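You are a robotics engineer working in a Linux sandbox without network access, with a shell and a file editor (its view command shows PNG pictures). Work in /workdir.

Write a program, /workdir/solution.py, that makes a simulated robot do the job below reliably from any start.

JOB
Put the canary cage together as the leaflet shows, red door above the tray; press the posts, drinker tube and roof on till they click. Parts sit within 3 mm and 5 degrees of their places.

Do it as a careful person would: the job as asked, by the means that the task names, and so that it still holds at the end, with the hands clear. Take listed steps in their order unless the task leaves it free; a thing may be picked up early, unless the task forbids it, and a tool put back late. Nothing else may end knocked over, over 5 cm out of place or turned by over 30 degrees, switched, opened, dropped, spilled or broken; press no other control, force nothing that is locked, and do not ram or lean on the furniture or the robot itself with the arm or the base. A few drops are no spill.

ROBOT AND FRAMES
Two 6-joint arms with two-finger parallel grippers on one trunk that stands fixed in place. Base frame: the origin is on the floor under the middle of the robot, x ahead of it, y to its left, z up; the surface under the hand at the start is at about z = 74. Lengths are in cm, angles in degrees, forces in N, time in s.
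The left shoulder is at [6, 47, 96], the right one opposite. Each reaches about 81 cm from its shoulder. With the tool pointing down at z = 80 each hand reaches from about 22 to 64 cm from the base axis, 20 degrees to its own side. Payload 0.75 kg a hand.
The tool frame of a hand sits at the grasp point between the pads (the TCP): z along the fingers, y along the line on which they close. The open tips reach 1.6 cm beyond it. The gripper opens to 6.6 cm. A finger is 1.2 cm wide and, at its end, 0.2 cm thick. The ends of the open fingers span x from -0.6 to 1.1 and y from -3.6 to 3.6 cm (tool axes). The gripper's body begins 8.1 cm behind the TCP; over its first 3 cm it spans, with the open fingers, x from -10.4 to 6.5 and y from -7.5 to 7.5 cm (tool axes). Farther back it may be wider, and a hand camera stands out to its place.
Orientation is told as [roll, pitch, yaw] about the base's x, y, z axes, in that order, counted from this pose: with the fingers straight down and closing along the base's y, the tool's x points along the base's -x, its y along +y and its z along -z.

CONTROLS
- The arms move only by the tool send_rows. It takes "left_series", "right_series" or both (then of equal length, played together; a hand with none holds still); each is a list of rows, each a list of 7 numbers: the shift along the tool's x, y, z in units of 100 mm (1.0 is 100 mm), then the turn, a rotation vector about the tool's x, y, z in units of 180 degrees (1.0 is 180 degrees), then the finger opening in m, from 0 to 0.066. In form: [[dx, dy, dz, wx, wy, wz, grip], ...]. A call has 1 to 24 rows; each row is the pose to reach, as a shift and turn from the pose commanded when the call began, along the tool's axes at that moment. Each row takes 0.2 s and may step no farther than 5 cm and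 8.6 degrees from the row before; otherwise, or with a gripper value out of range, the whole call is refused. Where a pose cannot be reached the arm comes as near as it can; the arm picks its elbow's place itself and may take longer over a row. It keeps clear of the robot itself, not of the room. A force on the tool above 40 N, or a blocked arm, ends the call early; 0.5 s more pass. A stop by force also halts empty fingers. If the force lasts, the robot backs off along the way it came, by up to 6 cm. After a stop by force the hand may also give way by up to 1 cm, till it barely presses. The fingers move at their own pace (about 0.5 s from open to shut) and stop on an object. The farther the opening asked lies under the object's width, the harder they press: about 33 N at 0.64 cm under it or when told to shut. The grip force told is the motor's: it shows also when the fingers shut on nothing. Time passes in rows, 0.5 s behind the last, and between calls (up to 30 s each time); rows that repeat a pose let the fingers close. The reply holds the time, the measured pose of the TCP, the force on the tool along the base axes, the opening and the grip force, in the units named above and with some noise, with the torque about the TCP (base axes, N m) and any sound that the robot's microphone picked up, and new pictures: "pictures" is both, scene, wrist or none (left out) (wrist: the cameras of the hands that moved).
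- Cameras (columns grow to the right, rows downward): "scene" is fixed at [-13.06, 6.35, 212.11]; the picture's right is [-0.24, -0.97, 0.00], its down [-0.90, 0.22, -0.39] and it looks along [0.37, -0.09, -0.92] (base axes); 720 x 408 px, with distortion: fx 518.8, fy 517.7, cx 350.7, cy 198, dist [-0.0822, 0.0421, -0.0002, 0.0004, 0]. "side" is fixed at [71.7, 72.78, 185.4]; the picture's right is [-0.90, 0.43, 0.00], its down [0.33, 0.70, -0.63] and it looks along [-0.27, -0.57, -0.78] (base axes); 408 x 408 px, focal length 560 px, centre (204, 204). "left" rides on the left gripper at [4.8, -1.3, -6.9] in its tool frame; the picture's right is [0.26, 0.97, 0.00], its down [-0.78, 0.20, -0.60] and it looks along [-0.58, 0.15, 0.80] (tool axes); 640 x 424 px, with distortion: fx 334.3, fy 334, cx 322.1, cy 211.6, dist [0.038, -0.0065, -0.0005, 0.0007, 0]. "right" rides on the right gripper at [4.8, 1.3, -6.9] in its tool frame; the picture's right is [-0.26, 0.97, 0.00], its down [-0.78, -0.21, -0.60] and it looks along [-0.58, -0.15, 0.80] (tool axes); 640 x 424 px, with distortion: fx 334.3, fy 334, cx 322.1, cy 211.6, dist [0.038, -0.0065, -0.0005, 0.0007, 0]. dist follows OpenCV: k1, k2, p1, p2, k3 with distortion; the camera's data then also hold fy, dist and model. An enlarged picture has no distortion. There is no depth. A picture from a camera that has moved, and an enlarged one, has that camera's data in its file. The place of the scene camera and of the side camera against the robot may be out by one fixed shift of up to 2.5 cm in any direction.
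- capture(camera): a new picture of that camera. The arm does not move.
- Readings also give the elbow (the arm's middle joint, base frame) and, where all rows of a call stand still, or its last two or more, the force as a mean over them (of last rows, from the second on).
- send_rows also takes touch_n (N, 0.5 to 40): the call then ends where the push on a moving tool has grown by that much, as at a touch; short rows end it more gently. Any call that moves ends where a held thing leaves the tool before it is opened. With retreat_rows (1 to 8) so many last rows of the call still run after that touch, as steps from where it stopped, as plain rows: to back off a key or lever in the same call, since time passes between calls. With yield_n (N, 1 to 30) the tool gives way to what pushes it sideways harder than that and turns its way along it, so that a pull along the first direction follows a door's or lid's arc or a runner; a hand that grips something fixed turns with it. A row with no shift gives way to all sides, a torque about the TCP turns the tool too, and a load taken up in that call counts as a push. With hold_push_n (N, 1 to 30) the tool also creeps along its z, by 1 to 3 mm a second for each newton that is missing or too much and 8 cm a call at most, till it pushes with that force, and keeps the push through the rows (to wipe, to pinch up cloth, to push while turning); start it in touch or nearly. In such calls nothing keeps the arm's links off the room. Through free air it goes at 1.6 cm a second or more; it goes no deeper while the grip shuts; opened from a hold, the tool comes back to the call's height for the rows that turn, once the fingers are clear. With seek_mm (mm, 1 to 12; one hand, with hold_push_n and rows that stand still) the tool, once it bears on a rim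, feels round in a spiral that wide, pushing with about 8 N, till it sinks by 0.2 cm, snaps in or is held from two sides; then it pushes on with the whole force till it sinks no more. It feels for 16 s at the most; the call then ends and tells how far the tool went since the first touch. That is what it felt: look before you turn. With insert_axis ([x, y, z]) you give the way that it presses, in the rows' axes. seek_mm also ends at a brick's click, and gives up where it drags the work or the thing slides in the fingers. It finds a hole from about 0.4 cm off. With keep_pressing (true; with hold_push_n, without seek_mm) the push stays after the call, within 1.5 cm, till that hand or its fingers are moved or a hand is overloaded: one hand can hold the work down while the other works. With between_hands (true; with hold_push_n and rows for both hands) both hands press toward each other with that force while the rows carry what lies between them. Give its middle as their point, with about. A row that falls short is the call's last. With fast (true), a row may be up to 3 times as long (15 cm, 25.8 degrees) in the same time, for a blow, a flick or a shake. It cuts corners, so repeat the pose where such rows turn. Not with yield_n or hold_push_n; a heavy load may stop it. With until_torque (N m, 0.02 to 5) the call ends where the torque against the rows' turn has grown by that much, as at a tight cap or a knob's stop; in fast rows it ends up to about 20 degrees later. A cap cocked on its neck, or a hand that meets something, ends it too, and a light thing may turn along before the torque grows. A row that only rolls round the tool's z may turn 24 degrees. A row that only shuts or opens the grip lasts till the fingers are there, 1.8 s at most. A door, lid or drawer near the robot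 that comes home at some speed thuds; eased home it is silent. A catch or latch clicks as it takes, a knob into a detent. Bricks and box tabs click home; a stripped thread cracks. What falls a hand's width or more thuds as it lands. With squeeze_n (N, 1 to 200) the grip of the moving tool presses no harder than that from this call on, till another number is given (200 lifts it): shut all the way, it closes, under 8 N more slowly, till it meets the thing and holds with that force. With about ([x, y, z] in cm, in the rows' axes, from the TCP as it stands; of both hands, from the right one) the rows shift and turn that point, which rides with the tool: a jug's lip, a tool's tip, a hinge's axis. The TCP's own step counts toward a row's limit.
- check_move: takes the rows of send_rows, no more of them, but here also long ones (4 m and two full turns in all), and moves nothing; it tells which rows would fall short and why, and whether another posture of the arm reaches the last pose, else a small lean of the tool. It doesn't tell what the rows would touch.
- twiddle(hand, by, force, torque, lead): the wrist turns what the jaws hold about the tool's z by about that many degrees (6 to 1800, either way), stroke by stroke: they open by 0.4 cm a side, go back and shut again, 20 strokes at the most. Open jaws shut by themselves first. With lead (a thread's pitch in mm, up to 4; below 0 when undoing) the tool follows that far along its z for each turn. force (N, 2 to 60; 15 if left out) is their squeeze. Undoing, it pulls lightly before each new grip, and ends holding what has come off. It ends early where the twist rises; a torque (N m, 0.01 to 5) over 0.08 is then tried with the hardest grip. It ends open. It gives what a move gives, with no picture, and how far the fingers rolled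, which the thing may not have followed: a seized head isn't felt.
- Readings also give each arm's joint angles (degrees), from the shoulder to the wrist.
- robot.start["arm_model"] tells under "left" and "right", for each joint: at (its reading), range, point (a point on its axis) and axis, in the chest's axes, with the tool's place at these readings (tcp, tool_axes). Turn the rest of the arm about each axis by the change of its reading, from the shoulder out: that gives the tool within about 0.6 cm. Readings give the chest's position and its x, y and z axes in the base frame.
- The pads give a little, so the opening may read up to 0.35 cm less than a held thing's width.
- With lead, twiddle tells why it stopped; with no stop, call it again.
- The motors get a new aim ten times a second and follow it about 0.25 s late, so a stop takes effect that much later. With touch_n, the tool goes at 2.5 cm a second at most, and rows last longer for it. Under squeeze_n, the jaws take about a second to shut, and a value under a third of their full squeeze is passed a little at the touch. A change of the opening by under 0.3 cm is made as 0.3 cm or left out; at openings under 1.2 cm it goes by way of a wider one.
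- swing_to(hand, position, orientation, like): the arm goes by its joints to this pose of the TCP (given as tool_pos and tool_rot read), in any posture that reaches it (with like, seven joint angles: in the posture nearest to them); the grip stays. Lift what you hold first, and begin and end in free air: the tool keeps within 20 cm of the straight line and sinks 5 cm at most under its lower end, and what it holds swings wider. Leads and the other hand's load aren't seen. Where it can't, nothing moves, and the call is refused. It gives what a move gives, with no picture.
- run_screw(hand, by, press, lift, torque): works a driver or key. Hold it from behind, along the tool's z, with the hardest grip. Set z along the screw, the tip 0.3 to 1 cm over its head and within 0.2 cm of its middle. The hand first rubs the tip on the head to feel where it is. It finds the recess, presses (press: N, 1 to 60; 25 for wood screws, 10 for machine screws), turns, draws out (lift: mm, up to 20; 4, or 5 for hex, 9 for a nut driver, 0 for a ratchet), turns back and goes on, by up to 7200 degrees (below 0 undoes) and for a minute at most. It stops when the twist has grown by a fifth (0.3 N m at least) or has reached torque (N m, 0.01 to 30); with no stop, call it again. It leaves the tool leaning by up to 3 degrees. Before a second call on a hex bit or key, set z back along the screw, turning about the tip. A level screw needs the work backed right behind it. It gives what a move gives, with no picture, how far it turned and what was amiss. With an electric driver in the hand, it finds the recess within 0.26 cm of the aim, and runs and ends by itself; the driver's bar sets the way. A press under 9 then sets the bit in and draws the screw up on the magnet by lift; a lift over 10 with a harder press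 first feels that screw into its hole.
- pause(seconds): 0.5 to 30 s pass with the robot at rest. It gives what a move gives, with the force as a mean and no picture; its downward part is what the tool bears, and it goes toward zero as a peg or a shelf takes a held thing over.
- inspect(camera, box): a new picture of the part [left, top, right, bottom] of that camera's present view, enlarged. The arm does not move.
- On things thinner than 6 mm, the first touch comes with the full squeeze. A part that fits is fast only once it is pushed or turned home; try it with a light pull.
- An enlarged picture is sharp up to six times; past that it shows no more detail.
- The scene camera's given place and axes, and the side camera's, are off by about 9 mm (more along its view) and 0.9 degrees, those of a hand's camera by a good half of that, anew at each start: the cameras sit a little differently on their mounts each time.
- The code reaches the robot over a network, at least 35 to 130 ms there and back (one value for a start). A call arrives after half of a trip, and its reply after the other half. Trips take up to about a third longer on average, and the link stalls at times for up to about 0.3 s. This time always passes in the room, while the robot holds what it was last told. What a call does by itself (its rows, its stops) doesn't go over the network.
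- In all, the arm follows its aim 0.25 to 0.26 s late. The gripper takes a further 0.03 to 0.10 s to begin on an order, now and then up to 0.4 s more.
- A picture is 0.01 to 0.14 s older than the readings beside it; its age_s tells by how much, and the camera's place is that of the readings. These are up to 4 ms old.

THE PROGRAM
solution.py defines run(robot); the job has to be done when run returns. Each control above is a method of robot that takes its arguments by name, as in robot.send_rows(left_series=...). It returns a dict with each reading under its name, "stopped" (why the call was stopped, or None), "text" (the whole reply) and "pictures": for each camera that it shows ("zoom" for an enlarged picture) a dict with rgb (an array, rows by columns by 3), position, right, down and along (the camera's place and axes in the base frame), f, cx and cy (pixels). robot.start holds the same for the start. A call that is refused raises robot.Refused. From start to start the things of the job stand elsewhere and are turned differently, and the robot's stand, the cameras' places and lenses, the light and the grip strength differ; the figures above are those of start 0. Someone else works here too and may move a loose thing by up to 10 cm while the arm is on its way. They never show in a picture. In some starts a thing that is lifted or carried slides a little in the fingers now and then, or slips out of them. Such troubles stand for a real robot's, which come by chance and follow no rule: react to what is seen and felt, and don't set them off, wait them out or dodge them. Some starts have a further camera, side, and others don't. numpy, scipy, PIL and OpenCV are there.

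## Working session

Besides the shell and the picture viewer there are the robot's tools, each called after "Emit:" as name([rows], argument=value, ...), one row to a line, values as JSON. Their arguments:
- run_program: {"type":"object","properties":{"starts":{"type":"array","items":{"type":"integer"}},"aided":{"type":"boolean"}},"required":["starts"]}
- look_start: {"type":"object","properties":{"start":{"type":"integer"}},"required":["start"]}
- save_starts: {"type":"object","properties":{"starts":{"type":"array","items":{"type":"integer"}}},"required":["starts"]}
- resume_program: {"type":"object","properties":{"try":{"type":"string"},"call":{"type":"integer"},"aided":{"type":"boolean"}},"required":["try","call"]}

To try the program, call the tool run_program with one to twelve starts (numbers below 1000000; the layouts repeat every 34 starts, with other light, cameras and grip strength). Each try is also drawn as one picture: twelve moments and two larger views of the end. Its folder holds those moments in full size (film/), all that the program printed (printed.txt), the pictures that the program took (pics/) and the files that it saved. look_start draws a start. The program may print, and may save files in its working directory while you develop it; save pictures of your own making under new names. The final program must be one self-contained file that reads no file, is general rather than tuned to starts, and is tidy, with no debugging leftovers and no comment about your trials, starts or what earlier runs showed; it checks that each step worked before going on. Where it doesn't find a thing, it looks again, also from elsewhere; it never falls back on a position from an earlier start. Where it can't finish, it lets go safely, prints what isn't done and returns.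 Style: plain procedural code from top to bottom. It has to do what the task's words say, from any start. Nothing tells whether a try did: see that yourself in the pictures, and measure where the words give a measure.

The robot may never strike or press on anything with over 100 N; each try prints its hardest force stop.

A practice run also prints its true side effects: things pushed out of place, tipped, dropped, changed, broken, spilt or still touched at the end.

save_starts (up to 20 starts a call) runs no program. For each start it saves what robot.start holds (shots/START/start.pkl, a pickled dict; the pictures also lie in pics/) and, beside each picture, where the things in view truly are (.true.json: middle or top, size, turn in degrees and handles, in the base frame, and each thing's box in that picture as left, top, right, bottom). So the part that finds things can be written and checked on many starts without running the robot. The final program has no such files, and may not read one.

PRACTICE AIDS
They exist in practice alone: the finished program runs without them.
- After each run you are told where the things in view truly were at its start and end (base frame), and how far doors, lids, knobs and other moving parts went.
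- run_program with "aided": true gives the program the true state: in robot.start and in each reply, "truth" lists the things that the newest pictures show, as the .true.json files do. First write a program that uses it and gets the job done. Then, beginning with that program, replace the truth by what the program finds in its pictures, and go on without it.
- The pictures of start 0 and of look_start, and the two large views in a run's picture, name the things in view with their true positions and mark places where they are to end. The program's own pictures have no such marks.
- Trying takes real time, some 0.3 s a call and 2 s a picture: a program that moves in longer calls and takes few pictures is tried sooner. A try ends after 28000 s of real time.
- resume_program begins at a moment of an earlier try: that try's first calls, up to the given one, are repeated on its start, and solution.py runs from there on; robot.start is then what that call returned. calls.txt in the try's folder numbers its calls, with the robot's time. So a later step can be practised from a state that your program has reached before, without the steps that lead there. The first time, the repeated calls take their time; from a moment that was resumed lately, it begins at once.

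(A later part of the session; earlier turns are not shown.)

```bash
cd /workdir/dev; wc -l src/*.py *.py; cat src/a_geom.py src/b_shapes.py
```

```text
  211 src/a_geom.py
  145 src/b_shapes.py
  206 src/c_vision.py
   82 src/d_arm.py
  117 src/e_belief.py
  233 src/f_motion.py
  159 src/g_look.py
   83 dv.py
   39 exp.py
   24 kin0.py
   54 lib0.py
   14 m.py
   12 m_cuttle.py
   15 m_feeder.py
   14 m_fing.py
   16 m_foot.py
   11 m_grille.py
   22 m_panel.py
   20 m_perch.py
   22 m_post.py
   25 m_rack.py
   18 m_roof.py
   13 m_tray.py
   14 m_tube.py
   13 mont.py
   33 ortho.py
   15 plot.py
   13 rot.py
   12 t.py
   41 t2.py
   22 vw.py
   43 wb.py
 1761 total
import itertools
from functools import lru_cache
from types import SimpleNamespace

import cv2
import numpy as np
from numpy.linalg import inv, norm
from scipy.spatial import ConvexHull, cKDTree
from scipy.spatial.transform import Rotation

TABLE = 74.0
HANDS = ("left", "right")
OTHER = {"left": "right", "right": "left"}

state = SimpleNamespace()
arms = {}
things = {}


class Trouble(Exception):
    """A step could not be done this way."""


# ---------------------------------------------------------------- poses (cm, degrees)

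def frame(rot=None, pos=(0, 0, 0)):
    pose = np.eye(4)
    if rot is not None:
        pose[:3, :3] = rot
    pose[:3, 3] = pos
    return pose


def shift(x=0.0, y=0.0, z=0.0):
    return frame(None, (x, y, z))


def turn(axis, degrees):
    c, s = np.cos(np.radians(degrees)), np.sin(np.radians(degrees))
    i, j = {"x": (1, 2), "y": (2, 0), "z": (0, 1)}[axis]
    pose = np.eye(4)
    pose[i, i], pose[i, j], pose[j, i], pose[j, j] = c, -s, s, c
    return pose


def twist(vector):
    """Pose from a shift (cm) and a rotation vector (radians)."""
    return frame(cv2.Rodrigues(np.array(vector[3:], float))[0], vector[:3])


def untwist(pose):
    return np.r_[pose[:3, 3], Rotation.from_matrix(pose[:3, :3]).as_rotvec()]


def apply(pose, points):
    return np.asarray(points, float) @ pose[:3, :3].T + pose[:3, 3]


def skew(v):
    return np.array([[0, -v[2], v[1]], [v[2], 0, -v[0]], [-v[1], v[0], 0.0]])


def adjoint(pose):
    """Maps a small motion in the axes of pose to the same motion in its parent's axes."""
    matrix = np.zeros((6, 6))
    matrix[:3, :3] = matrix[3:, 3:] = pose[:3, :3]
    matrix[:3, 3:] = skew(pose[:3, 3]) @ pose[:3, :3]
    return matrix


def gap(a, b):
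    """Distance (cm) and angle (degrees) between two poses."""
    cosine = (np.sum(a[:3, :3] * b[:3, :3]) - 1) / 2
    return norm(a[:3, 3] - b[:3, 3]), np.degrees(np.arccos(np.clip(cosine, -1, 1)))


def blend(a, b, part):
    return a @ twist(untwist(inv(a) @ b) * part)


def spread(cm, degrees, axes=np.eye(4)):
    """Covariance of a pose in its own axes, from standard errors along and about the given axes."""
    carry = adjoint(axes)
    return carry @ np.diag(np.r_[np.ones(3) * cm, np.radians(np.ones(3) * degrees)] ** 2) @ carry.T


def yaw_of(pose):
    return np.degrees(np.arctan2(pose[1, 0], pose[0, 0]))


def wrap(degrees, period=360):
    return (degrees + period / 2) % period - period / 2


DOWN = turn("y", 180)


# ---------------------------------------------------------------- shapes made of convex solids

GREEN, WHITE, YELLOW, BLUE, PALE, WOOD, BLACK, RED, PINE = range(9)


def solid(points, colour):
    points = np.array(points, float)
    planes = ConvexHull(points).equations
    alike = np.abs(planes[:, None] - planes).max(2) < 1e-6
    return {"points": points, "planes": planes[~np.tril(alike, -1).any(1)], "colour": colour}


def box(xs, ys, zs, colour):
    return solid(list(itertools.product(xs, ys, zs)), colour)


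def taper(levels, colour):
    """Solid through rectangles, each (z, xs, ys)."""
    return solid([(x, y, z) for z, xs, ys in levels for x in xs for y in ys], colour)


def rod(rings, colour, pose=np.eye(4), sides=16, aspect=1.0):
    """Round solid about the z axis of pose, through rings of (z, radius)."""
    angles = np.arange(sides) * 2 * np.pi / sides
    points = [(r * np.cos(a), aspect * r * np.sin(a), z) for z, r in rings for a in angles]
    return solid(apply(pose, points), colour)


def moved(solids, pose):
    return [solid(apply(pose, s["points"]), s["colour"]) for s in solids]


def mirrored(solids, axis=0):
    """The solids and their mirror images along an axis."""
    return solids + moved(solids, np.diag(np.where(np.arange(4) == axis, -1.0, 1.0)))


def join(solids):
    return {"solids": solids, "planes": np.vstack([s["planes"] for s in solids]),
            "first": np.cumsum([0] + [len(s["planes"]) for s in solids[:-1]]),
            "colours": np.array([s["colour"] for s in solids]), "corners": np.vstack([s["points"] for s in solids])}


def outside(shape, points):
    """How far each point lies outside each solid of the shape (a little less than that off a corner)."""
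    return np.maximum.reduceat(shape["planes"][:, :3] @ points.T + shape["planes"][:, 3:], shape["first"])


def edge_points(solids, step):
    """Points along the solids' edges, each with the edge's direction, its two faces' normals and its colour."""
    rows = []
    for s in solids:
        on = np.abs(s["points"] @ s["planes"][:, :3].T + s["planes"][:, 3]) < 1e-6
        a, b = np.nonzero(np.triu(on.T.astype(int) @ on.astype(int), 1) >= 2)
        na, nb = s["planes"][a, :3], s["planes"][b, :3]
        along = np.cross(na, nb)
        along /= norm(along, axis=1)[:, None]
        for k, ends in enumerate(s["points"][both] for both in (on[:, a] & on[:, b]).T):
            p, q = ends[np.argmin(ends @ along[k])], ends[np.argmax(ends @ along[k])]
            count = int(norm(q - p) / step) + 1
            rest = np.r_[along[k], na[k], nb[k], s["colour"], norm(q - p) / count]
            rows.append(np.c_[p + np.outer(np.arange(0.5, count) / count, q - p), np.tile(rest, (count, 1))])
    return np.vstack(rows)


def surface_points(solids, step=1.0):
    """Corners, and points spread over the edges and faces of solids."""
    points = [s["points"] for s in solids] + [edge_points(solids, step)[:, :3]]
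    for s in solids:
        spans = [np.arange(low + step / 2, high, step) for low, high in zip(s["points"].min(0), s["points"].max(0))]
        grid = np.stack(np.meshgrid(*spans), -1).reshape(-1, 3)
        height = grid @ s["planes"][:, :3].T + s["planes"][:, 3]
        on_face = grid - height.max(1)[:, None] * s["planes"][height.argmax(1), :3]
        points.append(on_face[(height.max(1) < 0) & (height.max(1) > -step)])
    points = np.vstack(points)
    return points[np.unique(np.round(points / step * 2), axis=0, return_index=True)[1]]


def make_shape(solids, step=0.25, unseen=()):
    """Joins solids, and lays points along those of their edges that can show in a picture.

    Unseen solids stand for wires and the like: they are in the way of a hand, but not of a look."""
    shape, rows = join(solids), edge_points(solids, step)
    point, along, na, nb = rows[:, 0:3], rows[:, 3:6], rows[:, 6:9], rows[:, 9:12]
    probes = (np.cross(along, na) - 0.1 * na, np.cross(nb, along) - 0.1 * nb, na + nb)
    alike = shape["colours"][:, None] == rows[:, 12]
    buried = np.sum([((outside(shape, point + 0.01 * probe) < 0) & alike).any(0) for probe in probes], axis=0)
    keep = buried % 2 == 0
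    shape.update(point=point[keep], along=along[keep], na=na[keep], nb=nb[keep], colour=rows[keep, 12].astype(int),
                 length=rows[keep, 13], hollow=buried[keep] == 2, cloud=surface_points([*solids, *unseen], 1.5),
                 fine=surface_points([*solids, *unseen], 0.5))
    return shape


def middle_of(shape):
    return (shape["corners"].min(0) + shape["corners"].max(0)) / 2


def radius_of(shape):
    return norm(shape["corners"] - middle_of(shape), axis=1).max()


def cast(shape, origin, rays):
    """Where (as a multiple of each ray) the rays first meet the shape, and the colour there."""
    height = (shape["planes"][:, :3] @ origin + shape["planes"][:, 3]).astype("f4")
    slope = shape["planes"][:, :3].astype("f4") @ rays.T.astype("f4")
    slope[slope == 0] = 1e-12
    reach = -height[:, None] / slope
    enter = np.maximum.reduceat(np.where(slope < 0, reach, np.float32(0)), shape["first"])
    leave = np.minimum.reduceat(np.where(slope > 0, reach, np.float32(1e6)), shape["first"])
    enter[(enter >= leave) | (enter == 0)] = np.inf
    nearest = enter.argmin(0)
    reach = enter[nearest, np.arange(len(rays))]
    return reach, np.where(np.isfinite(reach), shape["colours"][nearest], -1)


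# ---------------------------------------------------------------- the parts, each upright in its own frame
# The cage's frame is the base's: at the middle of its underside, x along it, the tray slot towards -y.

def base_shape():
    ends = [box((8.42, 11.4), (-7.4, 7.4), (0.3, 2.6), GREEN), box((9, 9.48), (-7.4, 7.4), (2.6, 4.6), GREEN),
            box((10.52, 11.4), (-7.4, 7.4), (2.6, 4.6), GREEN)]
    ends += [box((9.48, 10.52), ys, (2.6, 4.6), GREEN) for ys in ((-7.4, -6.52), (-5.48, 5.48), (6.52, 7.4))]
    return make_shape([box((-11.4, 11.4), (-7.4, 7.4), (0.03, 0.3), GREEN), box((-9, 9), (5.2, 7.4), (0.3, 4.6), GREEN),
                       box((-9, 9), (-7.4, -5.2), (2.1, 4.6), GREEN), *mirrored(ends)])


def grille_shape():
    rim = mirrored([box((8.3, 8.9), (-5.1, 5.1), (0, 0.4), WHITE)]) + mirrored([box((-8.9, 8.9), (4.6, 5.1), (0, 0.4), WHITE)], 1)
    return make_shape([box((-0.6, 0.6), (-5.1, 5.1), (0, 0.4), WHITE), box((-0.28, 0.28), (-1.58, 1.58), (0.4, 2.2), WHITE), *rim],
                      unseen=[box((-8.3, 8.3), (-4.6, 4.6), (0.1, 0.3), WHITE)])


def tray_shape():
    nose = solid([(x, 6.8, z) for x in (-8.3, 8.3) for z in (0, 1.5)] + [(x, 7.4, z) for x in (-8.05, 8.05) for z in (0.15, 1.35)], WHITE)
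    return make_shape([box((-8.3, 8.3), (-5, 6.8), (0, 0.2), WHITE), box((-9, 9), (-5.4, -5), (0, 2), WHITE), nose,
                       box((-1.2, 1.2), (-7.4, -5.4), (0.3, 1.7), WHITE), box((-8.3, 8.3), (-5, -4.8), (0, 1.5), WHITE),
                       *mirrored([box((8, 8.3), (-5, 6.8), (0, 1.5), WHITE)])])


def post_solids():
    """The post's frame lies at the top of its peg."""
    rib = taper([(z, (gap, 0.9), (gap, 0.9)) for z, gap in ((0, 0.25), (13.6, 0.25), (14.1, 0.4))], GREEN)
    return [box((-0.4, 0.4), (-0.4, 0.4), (0, 14.1), GREEN), rod([(14.1, 0.35), (15.05, 0.35), (15.2, 0.2)], GREEN, sides=12),
            *mirrored(mirrored([rib]), 1)]


def post_shape():
    peg = taper([(z, (-half, half), (-half, half)) for z, half in ((0, 0.5), (-1.45, 0.5), (-1.7, 0.33))], GREEN)
    return make_shape([*post_solids(), peg], 0.2)


def panel_frame(half):
    wedge = taper([(0, (0.25 - half, half - 0.25), (-0.06, 0.06)), (0.4, (-half, half), (-0.2, 0.2)), (1, (-half, half), (-0.2, 0.2))], WHITE)
    return [wedge, box((-half, half), (-0.2, 0.2), (12.7, 13.9), WHITE), *mirrored([box((half - 0.8, half), (-0.2, 0.2), (1, 12.7), WHITE)])]


def window(left, right, sill, top):
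    return [box(xs, (-0.2, 0.2), zs, WHITE) for xs, zs in (
        ((left - 0.3, right + 0.3), (sill - 0.8, sill)), ((left - 0.3, right + 0.3), (top, top + 0.3)),
        ((left - 0.3, left), (sill, top)), ((right, right + 0.3), (sill, top)))]


def wires(half, left=0.0, right=0.0, sill=5.0, top=5.0):
    spans = [((-half, left), (1, 12.7)), ((right, half), (1, 12.7)), ((-half, half), (1, sill)), ((-half, half), (top, 12.7))]
    return [box(xs, (-0.08, 0.08), zs, WHITE) for xs, zs in spans]


def cradles():
    cheek = taper([(z, (inner, 0.95), (-0.1, 1.2)) for z, inner in ((6.4, 0.65), (7.5, 0.65), (7.9, 0.87))], GREEN)
    return mirrored(moved([box((-0.95, 0.95), (-0.1, 1.2), (6, 6.4), GREEN), *mirrored([cheek])], shift(4.5)))


def clip_panel_shape():
    clip = [box((-2, 2), (-0.2, 1.7), (4.4, 4.7), YELLOW), box((-2, 2), (-0.2, 0.2), (4.7, 7), YELLOW),
            box((-2, 2), (1.4, 1.7), (4.7, 7), YELLOW), *mirrored([box((1.7, 2), (0.2, 1.4), (4.7, 7), YELLOW)])]
    return make_shape([*panel_frame(9.5), *cradles(), *clip], unseen=wires(8.7))


def door_panel_shape():
    door = [box((-0.7, 0.7), (-0.4, 0), (8.9, 9.9), RED), box((-2.75, 2.75), (-0.25, -0.1), (9.7, 9.85), RED),
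            *mirrored([box((2.6, 2.75), (-0.25, -0.1), (1.2, 9.7), RED)])]
    return make_shape([*panel_frame(9.5), *cradles(), *door, *window(6.1, 8, 4.4, 8.2)], unseen=wires(8.7, 6.1, 8, 4.4, 8.2))


def end_panel_shape():
    return make_shape([*panel_frame(5.5), *window(-1.9, 1.9, 5, 9.2)], unseen=wires(4.7, -1.9, 1.9, 5, 9.2))


def perch_solid():
    return rod([(-5.65, 0.5), (-5.55, 0.6), (5.55, 0.6), (5.65, 0.5)], WOOD, turn("x", 90))


def cuttlebone_shape():
    rings = [(0, 0.82, 0.26), (0.4, 1.18, 0.36), (1.1, 1.45, 0.45), (2.2, 1.58, 0.5)]
    angles = np.arange(12) * np.pi / 6
    return make_shape([solid([(wide * np.cos(a), thick * np.sin(a), s * (3.5 - z))
                              for z, wide, thick in rings for a in angles for s in (-1, 1)], WHITE)], 0.15)


def foot_shape():
    hook = taper([(z, (-0.7, 0.7), (inner, 2.4)) for z, inner in ((2.4, 2.1), (1.9, 2.1), (1.6, 2.25))], BLUE)
    trough = [box((-0.7, 0.7), (1.6, 3.8), (2.4, 2.65), BLUE), box((-0.7, 0.7), (1.6, 1.84), (2.4, 3.4), BLUE),
              box((-0.7, 0.7), (3.56, 3.8), (2.4, 3.4), BLUE), *mirrored([box((0.46, 0.7), (1.6, 3.8), (2.4, 3.4), BLUE)])]
    return make_shape([rod([(0, 1.5), (3.4, 1.5)], BLUE, sides=24), rod([(3.4, 1.05), (4.05, 1.05), (4.2, 0.9)], BLUE, sides=20),
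                       box((-0.8, 0.8), (1, 1.6), (0, 3.4), BLUE), hook, *trough], 0.12)


def feeder_shape():
    hook = taper([(z, (-1.6, 1.6), (inner, 2)) for z, inner in ((3.7, 1.7), (3.2, 1.7), (2.9, 1.85))], YELLOW)
    return make_shape([box((-2.2, 2.2), (-2, 1.2), (0, 0.3), YELLOW), box((-2.2, 2.2), (-2, -1.75), (0, 4), YELLOW),
                       box((-2.2, 2.2), (0.95, 1.2), (0, 4), YELLOW), *mirrored([box((1.95, 2.2), (-2, 1.2), (0, 4), YELLOW)]),
                       box((-1.6, 1.6), (1.2, 2), (3.7, 4), YELLOW), hook], 0.15)


def roof_shape():
    rim = mirrored([box((9.2, 11.2), (-7.2, 7.2), (0, 0.6), GREEN)]) + mirrored([box((-11.2, 11.2), (5.4, 7.2), (0, 0.6), GREEN)], 1)
    dome = taper([(z, (-9.3, 9.3), (-half, half)) for z, half in ((0.6, 5.6), (2, 4.9), (3.2, 3.3), (3.9, 0.8))], WHITE)
    return make_shape([*rim, box((-3.12, 3.12), (-0.63, 0.63), (5.62, 6.86), GREEN),
                       *mirrored([box((2.42, 2.98), (-0.35, 0.35), (3.9, 5.62), GREEN)])], unseen=[dome])


def perch_rack_solids():
    bar = [box((-3, 3), (3.6, 4.4), (0.6, 1.2), WOOD), box((-1.15, 1.15), (3.6, 4.4), (1.2, 1.8), WOOD),
           *mirrored([box((2.45, 3), (3.6, 4.4), (1.2, 1.8), WOOD)])]
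    holder = [box((-1.4, 1.4), ys, (0.6, 2.8), WOOD) for ys in ((-12.2, -11.7), (-8.3, -7.8))]
    return [box((-3, 3), (-12.5, 7), (0, 0.6), WOOD), *mirrored(bar, 1), *holder,
            *mirrored([box((0.6, 1.4), (-12.2, -7.8), (0.6, 2.8), WOOD)])]


def panel_rack_shape():
    blocks = [box((-13.05, 13.05), ys, (0.6, 2.5), WOOD) for ys in ((0.26, 4.6), (5.1, 7.25))]
    return make_shape([box((-13.05, 13.05), (-7.25, 7.25), (0, 0.6), WOOD), *mirrored(blocks, 1)], 0.4)


def post_rack_shape():
    return make_shape([box((-2.2, 2.2), (-10, 10), (0, 2.3), WOOD)], 0.4)


def tube_shape():
    return make_shape([rod([(0, 1.39), (5.65, 1.39), (6.12, 1.1)], PALE, sides=24)], 0.15)


SHAPES = {"base": base_shape(), "grille": grille_shape(), "tray": tray_shape(), "post": post_shape(),
          "clip panel": clip_panel_shape(), "door panel": door_panel_shape(), "end panel": end_panel_shape(),
          "perch": make_shape([perch_solid()], 0.15), "cuttlebone": cuttlebone_shape(), "foot": foot_shape(),
          "feeder": feeder_shape(), "tube": tube_shape(), "roof": roof_shape(), "post rack": post_rack_shape(),
          "panel rack": panel_rack_shape(), "perch rack": make_shape(perch_rack_solids())}

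RACKED = {
    "post rack": {f"post {k + 1}": shift(0, 5 * k - 7.5, 2.3) for k in range(4)},
    "panel rack": {"end panel 1": shift(-7.2, -4.85, 0.6) @ turn("x", 2), "end panel 2": shift(7.2, -4.85, 0.6) @ turn("x", 2),
                   "door panel": shift(0, 0, 0.6) @ turn("x", -1.8),
                   "clip panel": shift(0, 4.85, 0.6) @ turn("z", 180) @ turn("x", -3)},
    "perch rack": {"perch 1": shift(-1.8, 0, 1.8), "perch 2": shift(1.8, 0, 1.8)}}


def kind_of(name):
    return name.rstrip(" 1234")
```

```bash
cd /workdir/dev; cat src/c_vision.py src/d_arm.py
```

```text
# ---------------------------------------------------------------- pictures

def ramp(value, low, high):
    return np.clip((value - low) / (high - low), 0, 1)


def told_pose(shot):
    axes = np.array([shot["right"], shot["down"], shot["along"]]).T
    return frame(Rotation.from_matrix(axes).as_matrix(), shot["position"])


def lens_of(shot):
    return {"f": np.array([shot["f"], shot.get("fy", shot["f"])]), "c": np.array([shot["cx"], shot["cy"]]) - 0.5,
            "dist": np.array(shot.get("dist", np.zeros(5)), float), "size": np.array(shot["rgb"].shape[1::-1])}


def prepare(shot):
    """A picture with its lens, and a map for each colour of the parts."""
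    rgb = cv2.GaussianBlur(shot["rgb"].astype("f4"), (0, 0), 0.7)
    logs = np.log(rgb + 6)
    red, blue, light = logs[..., 0] - logs[..., 1], logs[..., 2] - logs[..., 1], rgb.max(2)
    tints = np.zeros((8,) + light.shape, "f4")
    tints[GREEN] = ramp(red, -0.12, -0.4) * ramp(blue, 0.1, -0.05)
    tints[WHITE] = ramp(blue, -0.45, -0.25) * ramp(np.abs(red), 0.3, 0.18) * ramp(light, 45, 80)
    tints[YELLOW] = ramp(blue + 2.2 * red, -0.15, -0.45) * ramp(red, -0.15, 0) * ramp(red, 0.36, 0.26)
    tints[BLUE] = ramp(blue - red, 0.25, 0.6) * ramp(blue, 0, 0.15)
    tints[PALE] = ramp(blue - red, 0.0, 0.2) * ramp(blue, -0.12, 0) * ramp(light, 45, 80)
    tints[WOOD] = ramp(red, 0.1, 0.2) * ramp(blue, -0.25, -0.4) * ramp(light, 45, 80)
    tints[BLACK] = ramp(light, 75, 45) * ramp(rgb.max(2) - rgb.min(2), 28, 16)
    tints[RED] = ramp(red, 0.6, 0.85)
    return {"rgb": rgb, "tints": tints, **lens_of(shot)}


def project(pic, points):
    """Pixels of points that are given in the camera's axes."""
    depth = np.maximum(points[..., 2], 1e-3)
    x, y = np.clip(points[..., 0] / depth, -1.6, 1.6), np.clip(points[..., 1] / depth, -1.6, 1.6)
    k1, k2, p1, p2, _ = pic["dist"]
    r = x * x + y * y
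    grow = 1 + k1 * r + k2 * r * r
    bent = x * grow + 2 * p1 * x * y + p2 * (r + 2 * x * x), y * grow + p1 * (r + 2 * y * y) + 2 * p2 * x * y
    return np.stack(bent, -1) * pic["f"] + pic["c"]


def rays_of(pic, pixels):
    matrix = np.array([[pic["f"][0], 0, pic["c"][0]], [0, pic["f"][1], pic["c"][1]], [0, 0, 1]])
    flat = cv2.undistortPoints(np.array(pixels, float).reshape(-1, 1, 2), matrix, pic["dist"]).reshape(-1, 2)
    return np.c_[flat, np.ones(len(flat))]


def sample(image, pixels):
    pixels = pixels.astype("f4")
    return cv2.remap(image, pixels[..., 0], pixels[..., 1], cv2.INTER_LINEAR, borderMode=cv2.BORDER_REPLICATE)


def first_hit(bodies, rays):
    """Nearest meeting of a camera's rays with bodies, each a shape and its pose in the camera's axes."""
    reach, colour = np.full(len(rays), np.inf), np.full(len(rays), -1)
    for shape, pose in bodies:
        local = rays @ pose[:3, :3]
        origin = -pose[:3, 3] @ pose[:3, :3]
        with np.errstate(divide="ignore", invalid="ignore"):
            ends = (np.array([shape["corners"].min(0), shape["corners"].max(0)])[:, None] - origin) / local
        near = np.nonzero(np.maximum(ends.min(0).max(1), 0) <= ends.max(0).min(1))[0]
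        if len(near):
            r, c = cast(shape, origin, local[near])
            closer = r < reach[near]
            reach[near[closer]], colour[near[closer]] = r[closer], c[closer]
    return reach, colour


def edge_marks(pic, shape, pose, others=(), most=450):
    """The shape's edge points that the camera sees, with the colour expected on either side of each."""
    point = apply(pose, shape["point"])
    facing_a = np.sum(shape["na"] @ pose[:3, :3].T * point, 1) < 0
    facing_b = np.sum(shape["nb"] @ pose[:3, :3].T * point, 1) < 0
    sharp = np.sum(shape["na"] * shape["nb"], 1) < 0.8
    pixel = project(pic, point)
    shown = (facing_a != facing_b) | (sharp & (facing_a | shape["hollow"]))
    shown &= (point[:, 2] > 1) & (pixel > 4).all(1) & (pixel < pic["size"] - 5).all(1)
    index = np.nonzero(shown)[0]
    run = project(pic, point[index] + 0.01 * shape["along"][index] @ pose[:3, :3].T) - pixel[index]
    length = norm(run, axis=1) * 100 * shape["length"][index] + 1e-9
    spacing = max(2.5, length.sum() / (2 * most))
    take = np.diff(np.floor(np.r_[0, np.cumsum(length)] / spacing)) > 0
    index, run = index[take], run[take]
    normal = np.c_[-run[:, 1], run[:, 0]] / (norm(run, axis=1)[:, None] + 1e-12)
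    point, count = point[index], len(index)
    aside = np.c_[normal * 2 / pic["f"], np.zeros(count)] * point[:, 2:]
    rays = np.vstack([point, point - aside, point + aside])
    reach, colour = first_hit([(shape, pose), *others], rays)
    reach, colour = reach.reshape(3, count), colour.reshape(3, count)
    own = shape["colour"][index]
    slack = 1 - 0.03 / point[:, 2]
    clear = (reach[0] > slack) & (reach[1:] > 1 - 0.6 / point[:, 2]).all(0) & (colour[1:] == own).any(0)
    clear &= ~((colour[1:] == BLACK).any(0) & (own != BLACK))
    return {"index": index[clear], "point": shape["point"][index[clear]], "normal": normal[clear],
            "own": own[clear], "same": (colour[1:] == own).T[clear]}


def slopes(pic, pose, marks):
    """Pixels of the marks, and how far each moves across its edge for a small motion of the shape."""
    point = apply(pose, marks["point"])
    x, y, z = point.T
    nx, ny = (marks["normal"] * pic["f"]).T
    push = np.c_[nx / z, ny / z, -(nx * x + ny * y) / z ** 2] @ pose[:3, :3]
    return project(pic, point), np.c_[push, np.cross(marks["point"], push)]


def tint_at(pic, own, pixels):
    value = np.zeros(pixels.shape[:2], "f4")
    for colour in np.unique(own):
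        value[own == colour] = sample(pic["tints"][colour], pixels[own == colour])
    return value


def edge_finds(pic, marks, pixel, span):
    """Along each mark's normal: where edges lie (pixels from the mark) and how well each suits it."""
    steps = np.arange(-span - 3, span + 4.0)
    line = pixel[:, None] + steps[:, None] * marks["normal"][:, None]
    tangent = (marks["normal"][:, ::-1] * [1, -1])[:, None]
    rgb = sum(sample(pic["rgb"], line + k * tangent) for k in (-1.5, 0, 1.5)) / 3
    tint = tint_at(pic, marks["own"], line)
    change = norm(rgb[:, 2:] - rgb[:, :-2], axis=2)
    before, here, after = change[:, 1:-3], change[:, 2:-2], change[:, 3:-1]
    contrast = here / (norm(rgb[:, 3:-3], axis=2) + 40)
    suit = contrast ** 2 / (contrast ** 2 + 0.045 ** 2) * ((here >= before) & (here > after))
    for side, seen in enumerate(((tint[:, :-6] + tint[:, 1:-5]) / 2, (tint[:, 6:] + tint[:, 5:-1]) / 2)):
        suit *= np.where(marks["same"][:, side:side + 1], 0.02 + 0.98 * seen, 1 - 0.8 * seen)
    nudge = 0.5 * (before - after) / np.minimum(before - 2 * here + after, -1e-6)
    return steps[3:-3] + np.clip(nudge, -0.5, 0.5), suit


def mark_weights(pic, pose, marks):
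    """One over the variance of each mark's place in the picture. Neighbours err alike, so only so many count."""
    scale = pic["f"][0] / apply(pose, marks["point"])[:, 2]
    return min(0.25, 24 / len(scale)) / (0.5 ** 2 + (0.025 * scale) ** 2)


def refine(pic, shape, pose, prior, cov, others, spans=(7, 4, 3)):
    """Fits a shape's pose, in the camera's axes, to the edges in a picture.

    Gives the pose, the information that the picture holds on it, and the share of its edges that were found."""
    weight = inv(cov)
    info, share = np.zeros((6, 6)), 0.0
    for span in spans:
        marks = edge_marks(pic, shape, pose, others)
        if len(marks["own"]) < 12:
            return pose, np.zeros((6, 6)), 0.0
        pixel, slope = slopes(pic, pose, marks)
        where, suit = edge_finds(pic, marks, pixel, span)
        trust = mark_weights(pic, pose, marks)
        near = np.sqrt(1 + (0.03 * pic["f"][0] / apply(pose, marks["point"])[:, 2:]) ** 2)
        off, move = untwist(inv(prior) @ pose), np.zeros(6)
        for width in np.geomspace(span / 2, max(0.7, span / 5), 8):
            miss = where - (slope @ move)[:, None]
            vote = suit * np.exp(-0.5 * (miss / np.maximum(width, 0.7 * near)) ** 2)
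            vote /= vote.sum(1, keepdims=True) + 0.15
            info = (slope.T * trust * vote.sum(1)) @ slope
            move += np.linalg.solve(info + weight, slope.T @ (trust * (vote * miss).sum(1)) - weight @ (off + move))
        pose = pose @ twist(move)
        share = (suit * np.exp(-0.5 * (miss / near) ** 2)).max(1).mean()
    return pose, info, share


def blurred_tint(pic, colour, level):
    """A colour's map, blurred over 2 ** (level / 2) pixels."""
    maps = pic.setdefault("blurred", {})
    if (colour, level) not in maps:
        maps[colour, level] = cv2.GaussianBlur(pic["tints"][colour], (0, 0), 2 ** (level / 2))
    return maps[colour, level]


def scatter_search(pic, shape, pose, cov, others, count=2):
    """Draws poses from a covariance and narrows them down to those whose outline lies on its colour's rim.

    Gives a few such poses, each with a score."""
    marks = edge_marks(pic, shape, pose, others, most=140)
    rim = marks["same"][:, 0] != marks["same"][:, 1]
    if rim.sum() < 8:
        return []
    root = np.linalg.cholesky(cov)
    point, own = marks["point"][rim], marks["own"][rim]
    inward = (marks["normal"][rim] * np.where(marks["same"][rim, :1], -1, 1))[:, None]
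    pixel = project(pic, apply(pose, point))
    flow = np.stack([project(pic, apply(pose @ twist(0.01 * step), point)) - pixel for step in root.T], 1) * 100
    reach = np.sqrt(np.mean(np.sum(flow ** 2, (1, 2))))
    draws, size = np.vstack([np.zeros(6), 1.4 * state.random.normal(size=(700, 6))]), 1.0
    while True:
        level = int(np.clip(2 * np.log2(0.22 * size * reach + 1e-9), 0, 7))
        spots, depth, score = pixel[:, None] + draws @ flow, 1.2 * 2 ** (level / 2) * inward, 0
        for colour in np.unique(own):
            tint, mine = blurred_tint(pic, colour, level), own == colour
            score += (sample(tint, (spots + depth)[mine]) - sample(tint, (spots - depth)[mine])).sum(0) / len(own)
        order = np.argsort(-score * np.exp(-0.008 * np.sum(draws ** 2, 1)))
        best = []
        for k in order[:150]:
            if all(norm((draws[k] - draws[j]) @ flow, axis=1).mean() > max(2.5, 0.15 * size * reach) for j in best):
                best.append(k)
            if len(best) == 8:
                break
        if size * reach < 3:
            return [(score[k], pose @ twist(root @ draws[k])) for k in best[:count]]
        size *= 0.55
        draws = np.vstack([draws[best], np.repeat(draws[best], 45, 0) + size * state.random.normal(size=(45 * len(best), 6))])


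# ---------------------------------------------------------------- the arms

SHOULDER = {"left": np.array([6, 47, 96.0]), "right": np.array([6, -47, 96.0])}
DECK, DECK_EDGE = 83.2, 17.6
DECK_SHAPE = join([box((-20, DECK_EDGE), (-62, 62), (DECK - 2.5, DECK), BLACK)])
LOWEST = np.array([-170, -98, 8, -168, 12, -168])
HIGHEST = np.array([170, 66, 172, 168, 120, 168])
LIMB = join([box((-3, 3), (-3, 3), (0, 33), BLACK)])
LIMB["cloud"] = surface_points(LIMB["solids"], 2.0)
BODY = [box((-2.4, 3.0), (-7.5, 7.5), (-11.1, -7.6), BLACK), box((3.0, 6.6), (-2.5, 2.5), (-10, -6.6), BLACK),
        box((-11.7, -2.4), (-3, 3), (-17, -9.3), BLACK), box((-3, 3), (-3, 3), (-23, -11.1), BLACK)]


def finger_tips(width):
    return [taper([(1.6, (-0.49, 0.77), (s * width / 2, s * (width / 2 + 0.25))),
                   (-2.5, (-1.31, 1.84), (s * width / 2, s * (width / 2 + 1.45)))], BLACK) for s in (-1, 1)]


@lru_cache(maxsize=None)
def hand_shape(width):
    roots = [taper([(-2.5, (-1.31, 1.84), (s * width / 2, s * (width / 2 + 1.45))),
                    (-7.6, (-2.6, 3.1), (s * width / 2, s * (width / 2 + 2.5)))], BLACK) for s in (-1, 1)]
    shape = join(finger_tips(width) + roots + BODY)
    shape["cloud"] = surface_points(shape["solids"], 2.0)
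    return shape


def link_poses(hand, q):
    """Poses of the six links; each joint turns about the z or y axis of its link."""
    waist = shift(*SHOULDER[hand]) @ turn("z", q[0])
    upper = waist @ turn("y", q[1])
    elbow = upper @ shift(6, 0, 30) @ turn("y", q[2])
    fore = elbow @ shift(z=30) @ turn("z", q[3])
    wrist = fore @ turn("y", q[4])
    return np.array([waist, upper, elbow, fore, wrist, wrist @ turn("z", q[5]) @ shift(z=20)])


def tool_at(hand, q):
    return link_poses(hand, q)[5]


def joint_twists(links):
    """The motion (a twist at the base frame's origin) that each joint gives per degree."""
    axes = links[np.arange(6), :3, [2, 1, 1, 2, 1, 2]]
    return np.vstack([np.cross(links[:, :3, 3], axes).T, axes.T]) * np.radians(1)


def solve_joints(hand, pose):
    """Joint angles for a pose of the tool, with the elbow up and the wrist bent down; None out of reach."""
    wrist = pose[:3, 3] - 20 * pose[:3, 2] - SHOULDER[hand]
    upper, reach, kink = np.hypot(30, 6), norm(wrist), np.arctan2(6, 30)
    if not 5 < reach < upper + 30:
        return None
    lean = np.arctan2(np.hypot(*wrist[:2]), wrist[2]) - np.arccos((upper ** 2 + reach ** 2 - 900) / (2 * upper * reach))
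    bend = np.arccos((reach ** 2 - upper ** 2 - 900) / (60 * upper))
    first = np.degrees([np.arctan2(wrist[1], wrist[0]), lean - kink, bend + kink])
    rest = (turn("z", first[0]) @ turn("y", first[1] + first[2]))[:3, :3].T @ pose[:3, :3]
    last = np.arctan2(rest[1, 2], rest[0, 2]), np.arccos(np.clip(rest[2, 2], -1, 1)), np.arctan2(rest[2, 1], -rest[2, 0])
    return np.r_[first, np.degrees(last)]


def joints_for(hand, pose):
    """True joint angles for a true pose of the tool, if the arm can work there."""
    q = solve_joints(hand, pose)
    if q is None:
        return None
    read = q - arms[hand]["offset"]
    return q if (read > LOWEST).all() and (read < HIGHEST).all() and read[2] > 26 else None


def joints_now(hand):
    arm = arms[hand]
    return arm["read"] + arm["offset"] + arm["flex"]


def arm_bodies(hand, q=None, width=None):
    """The arm's shapes with their poses: hand, forearm, upper arm."""
    links = link_poses(hand, joints_now(hand) if q is None else q)
    width = round(arms[hand]["width"] if width is None else width, 1)
    return [(hand_shape(max(width, 0.0)), links[5]), (LIMB, links[2]), (LIMB, links[1] @ turn("y", 11))]
```

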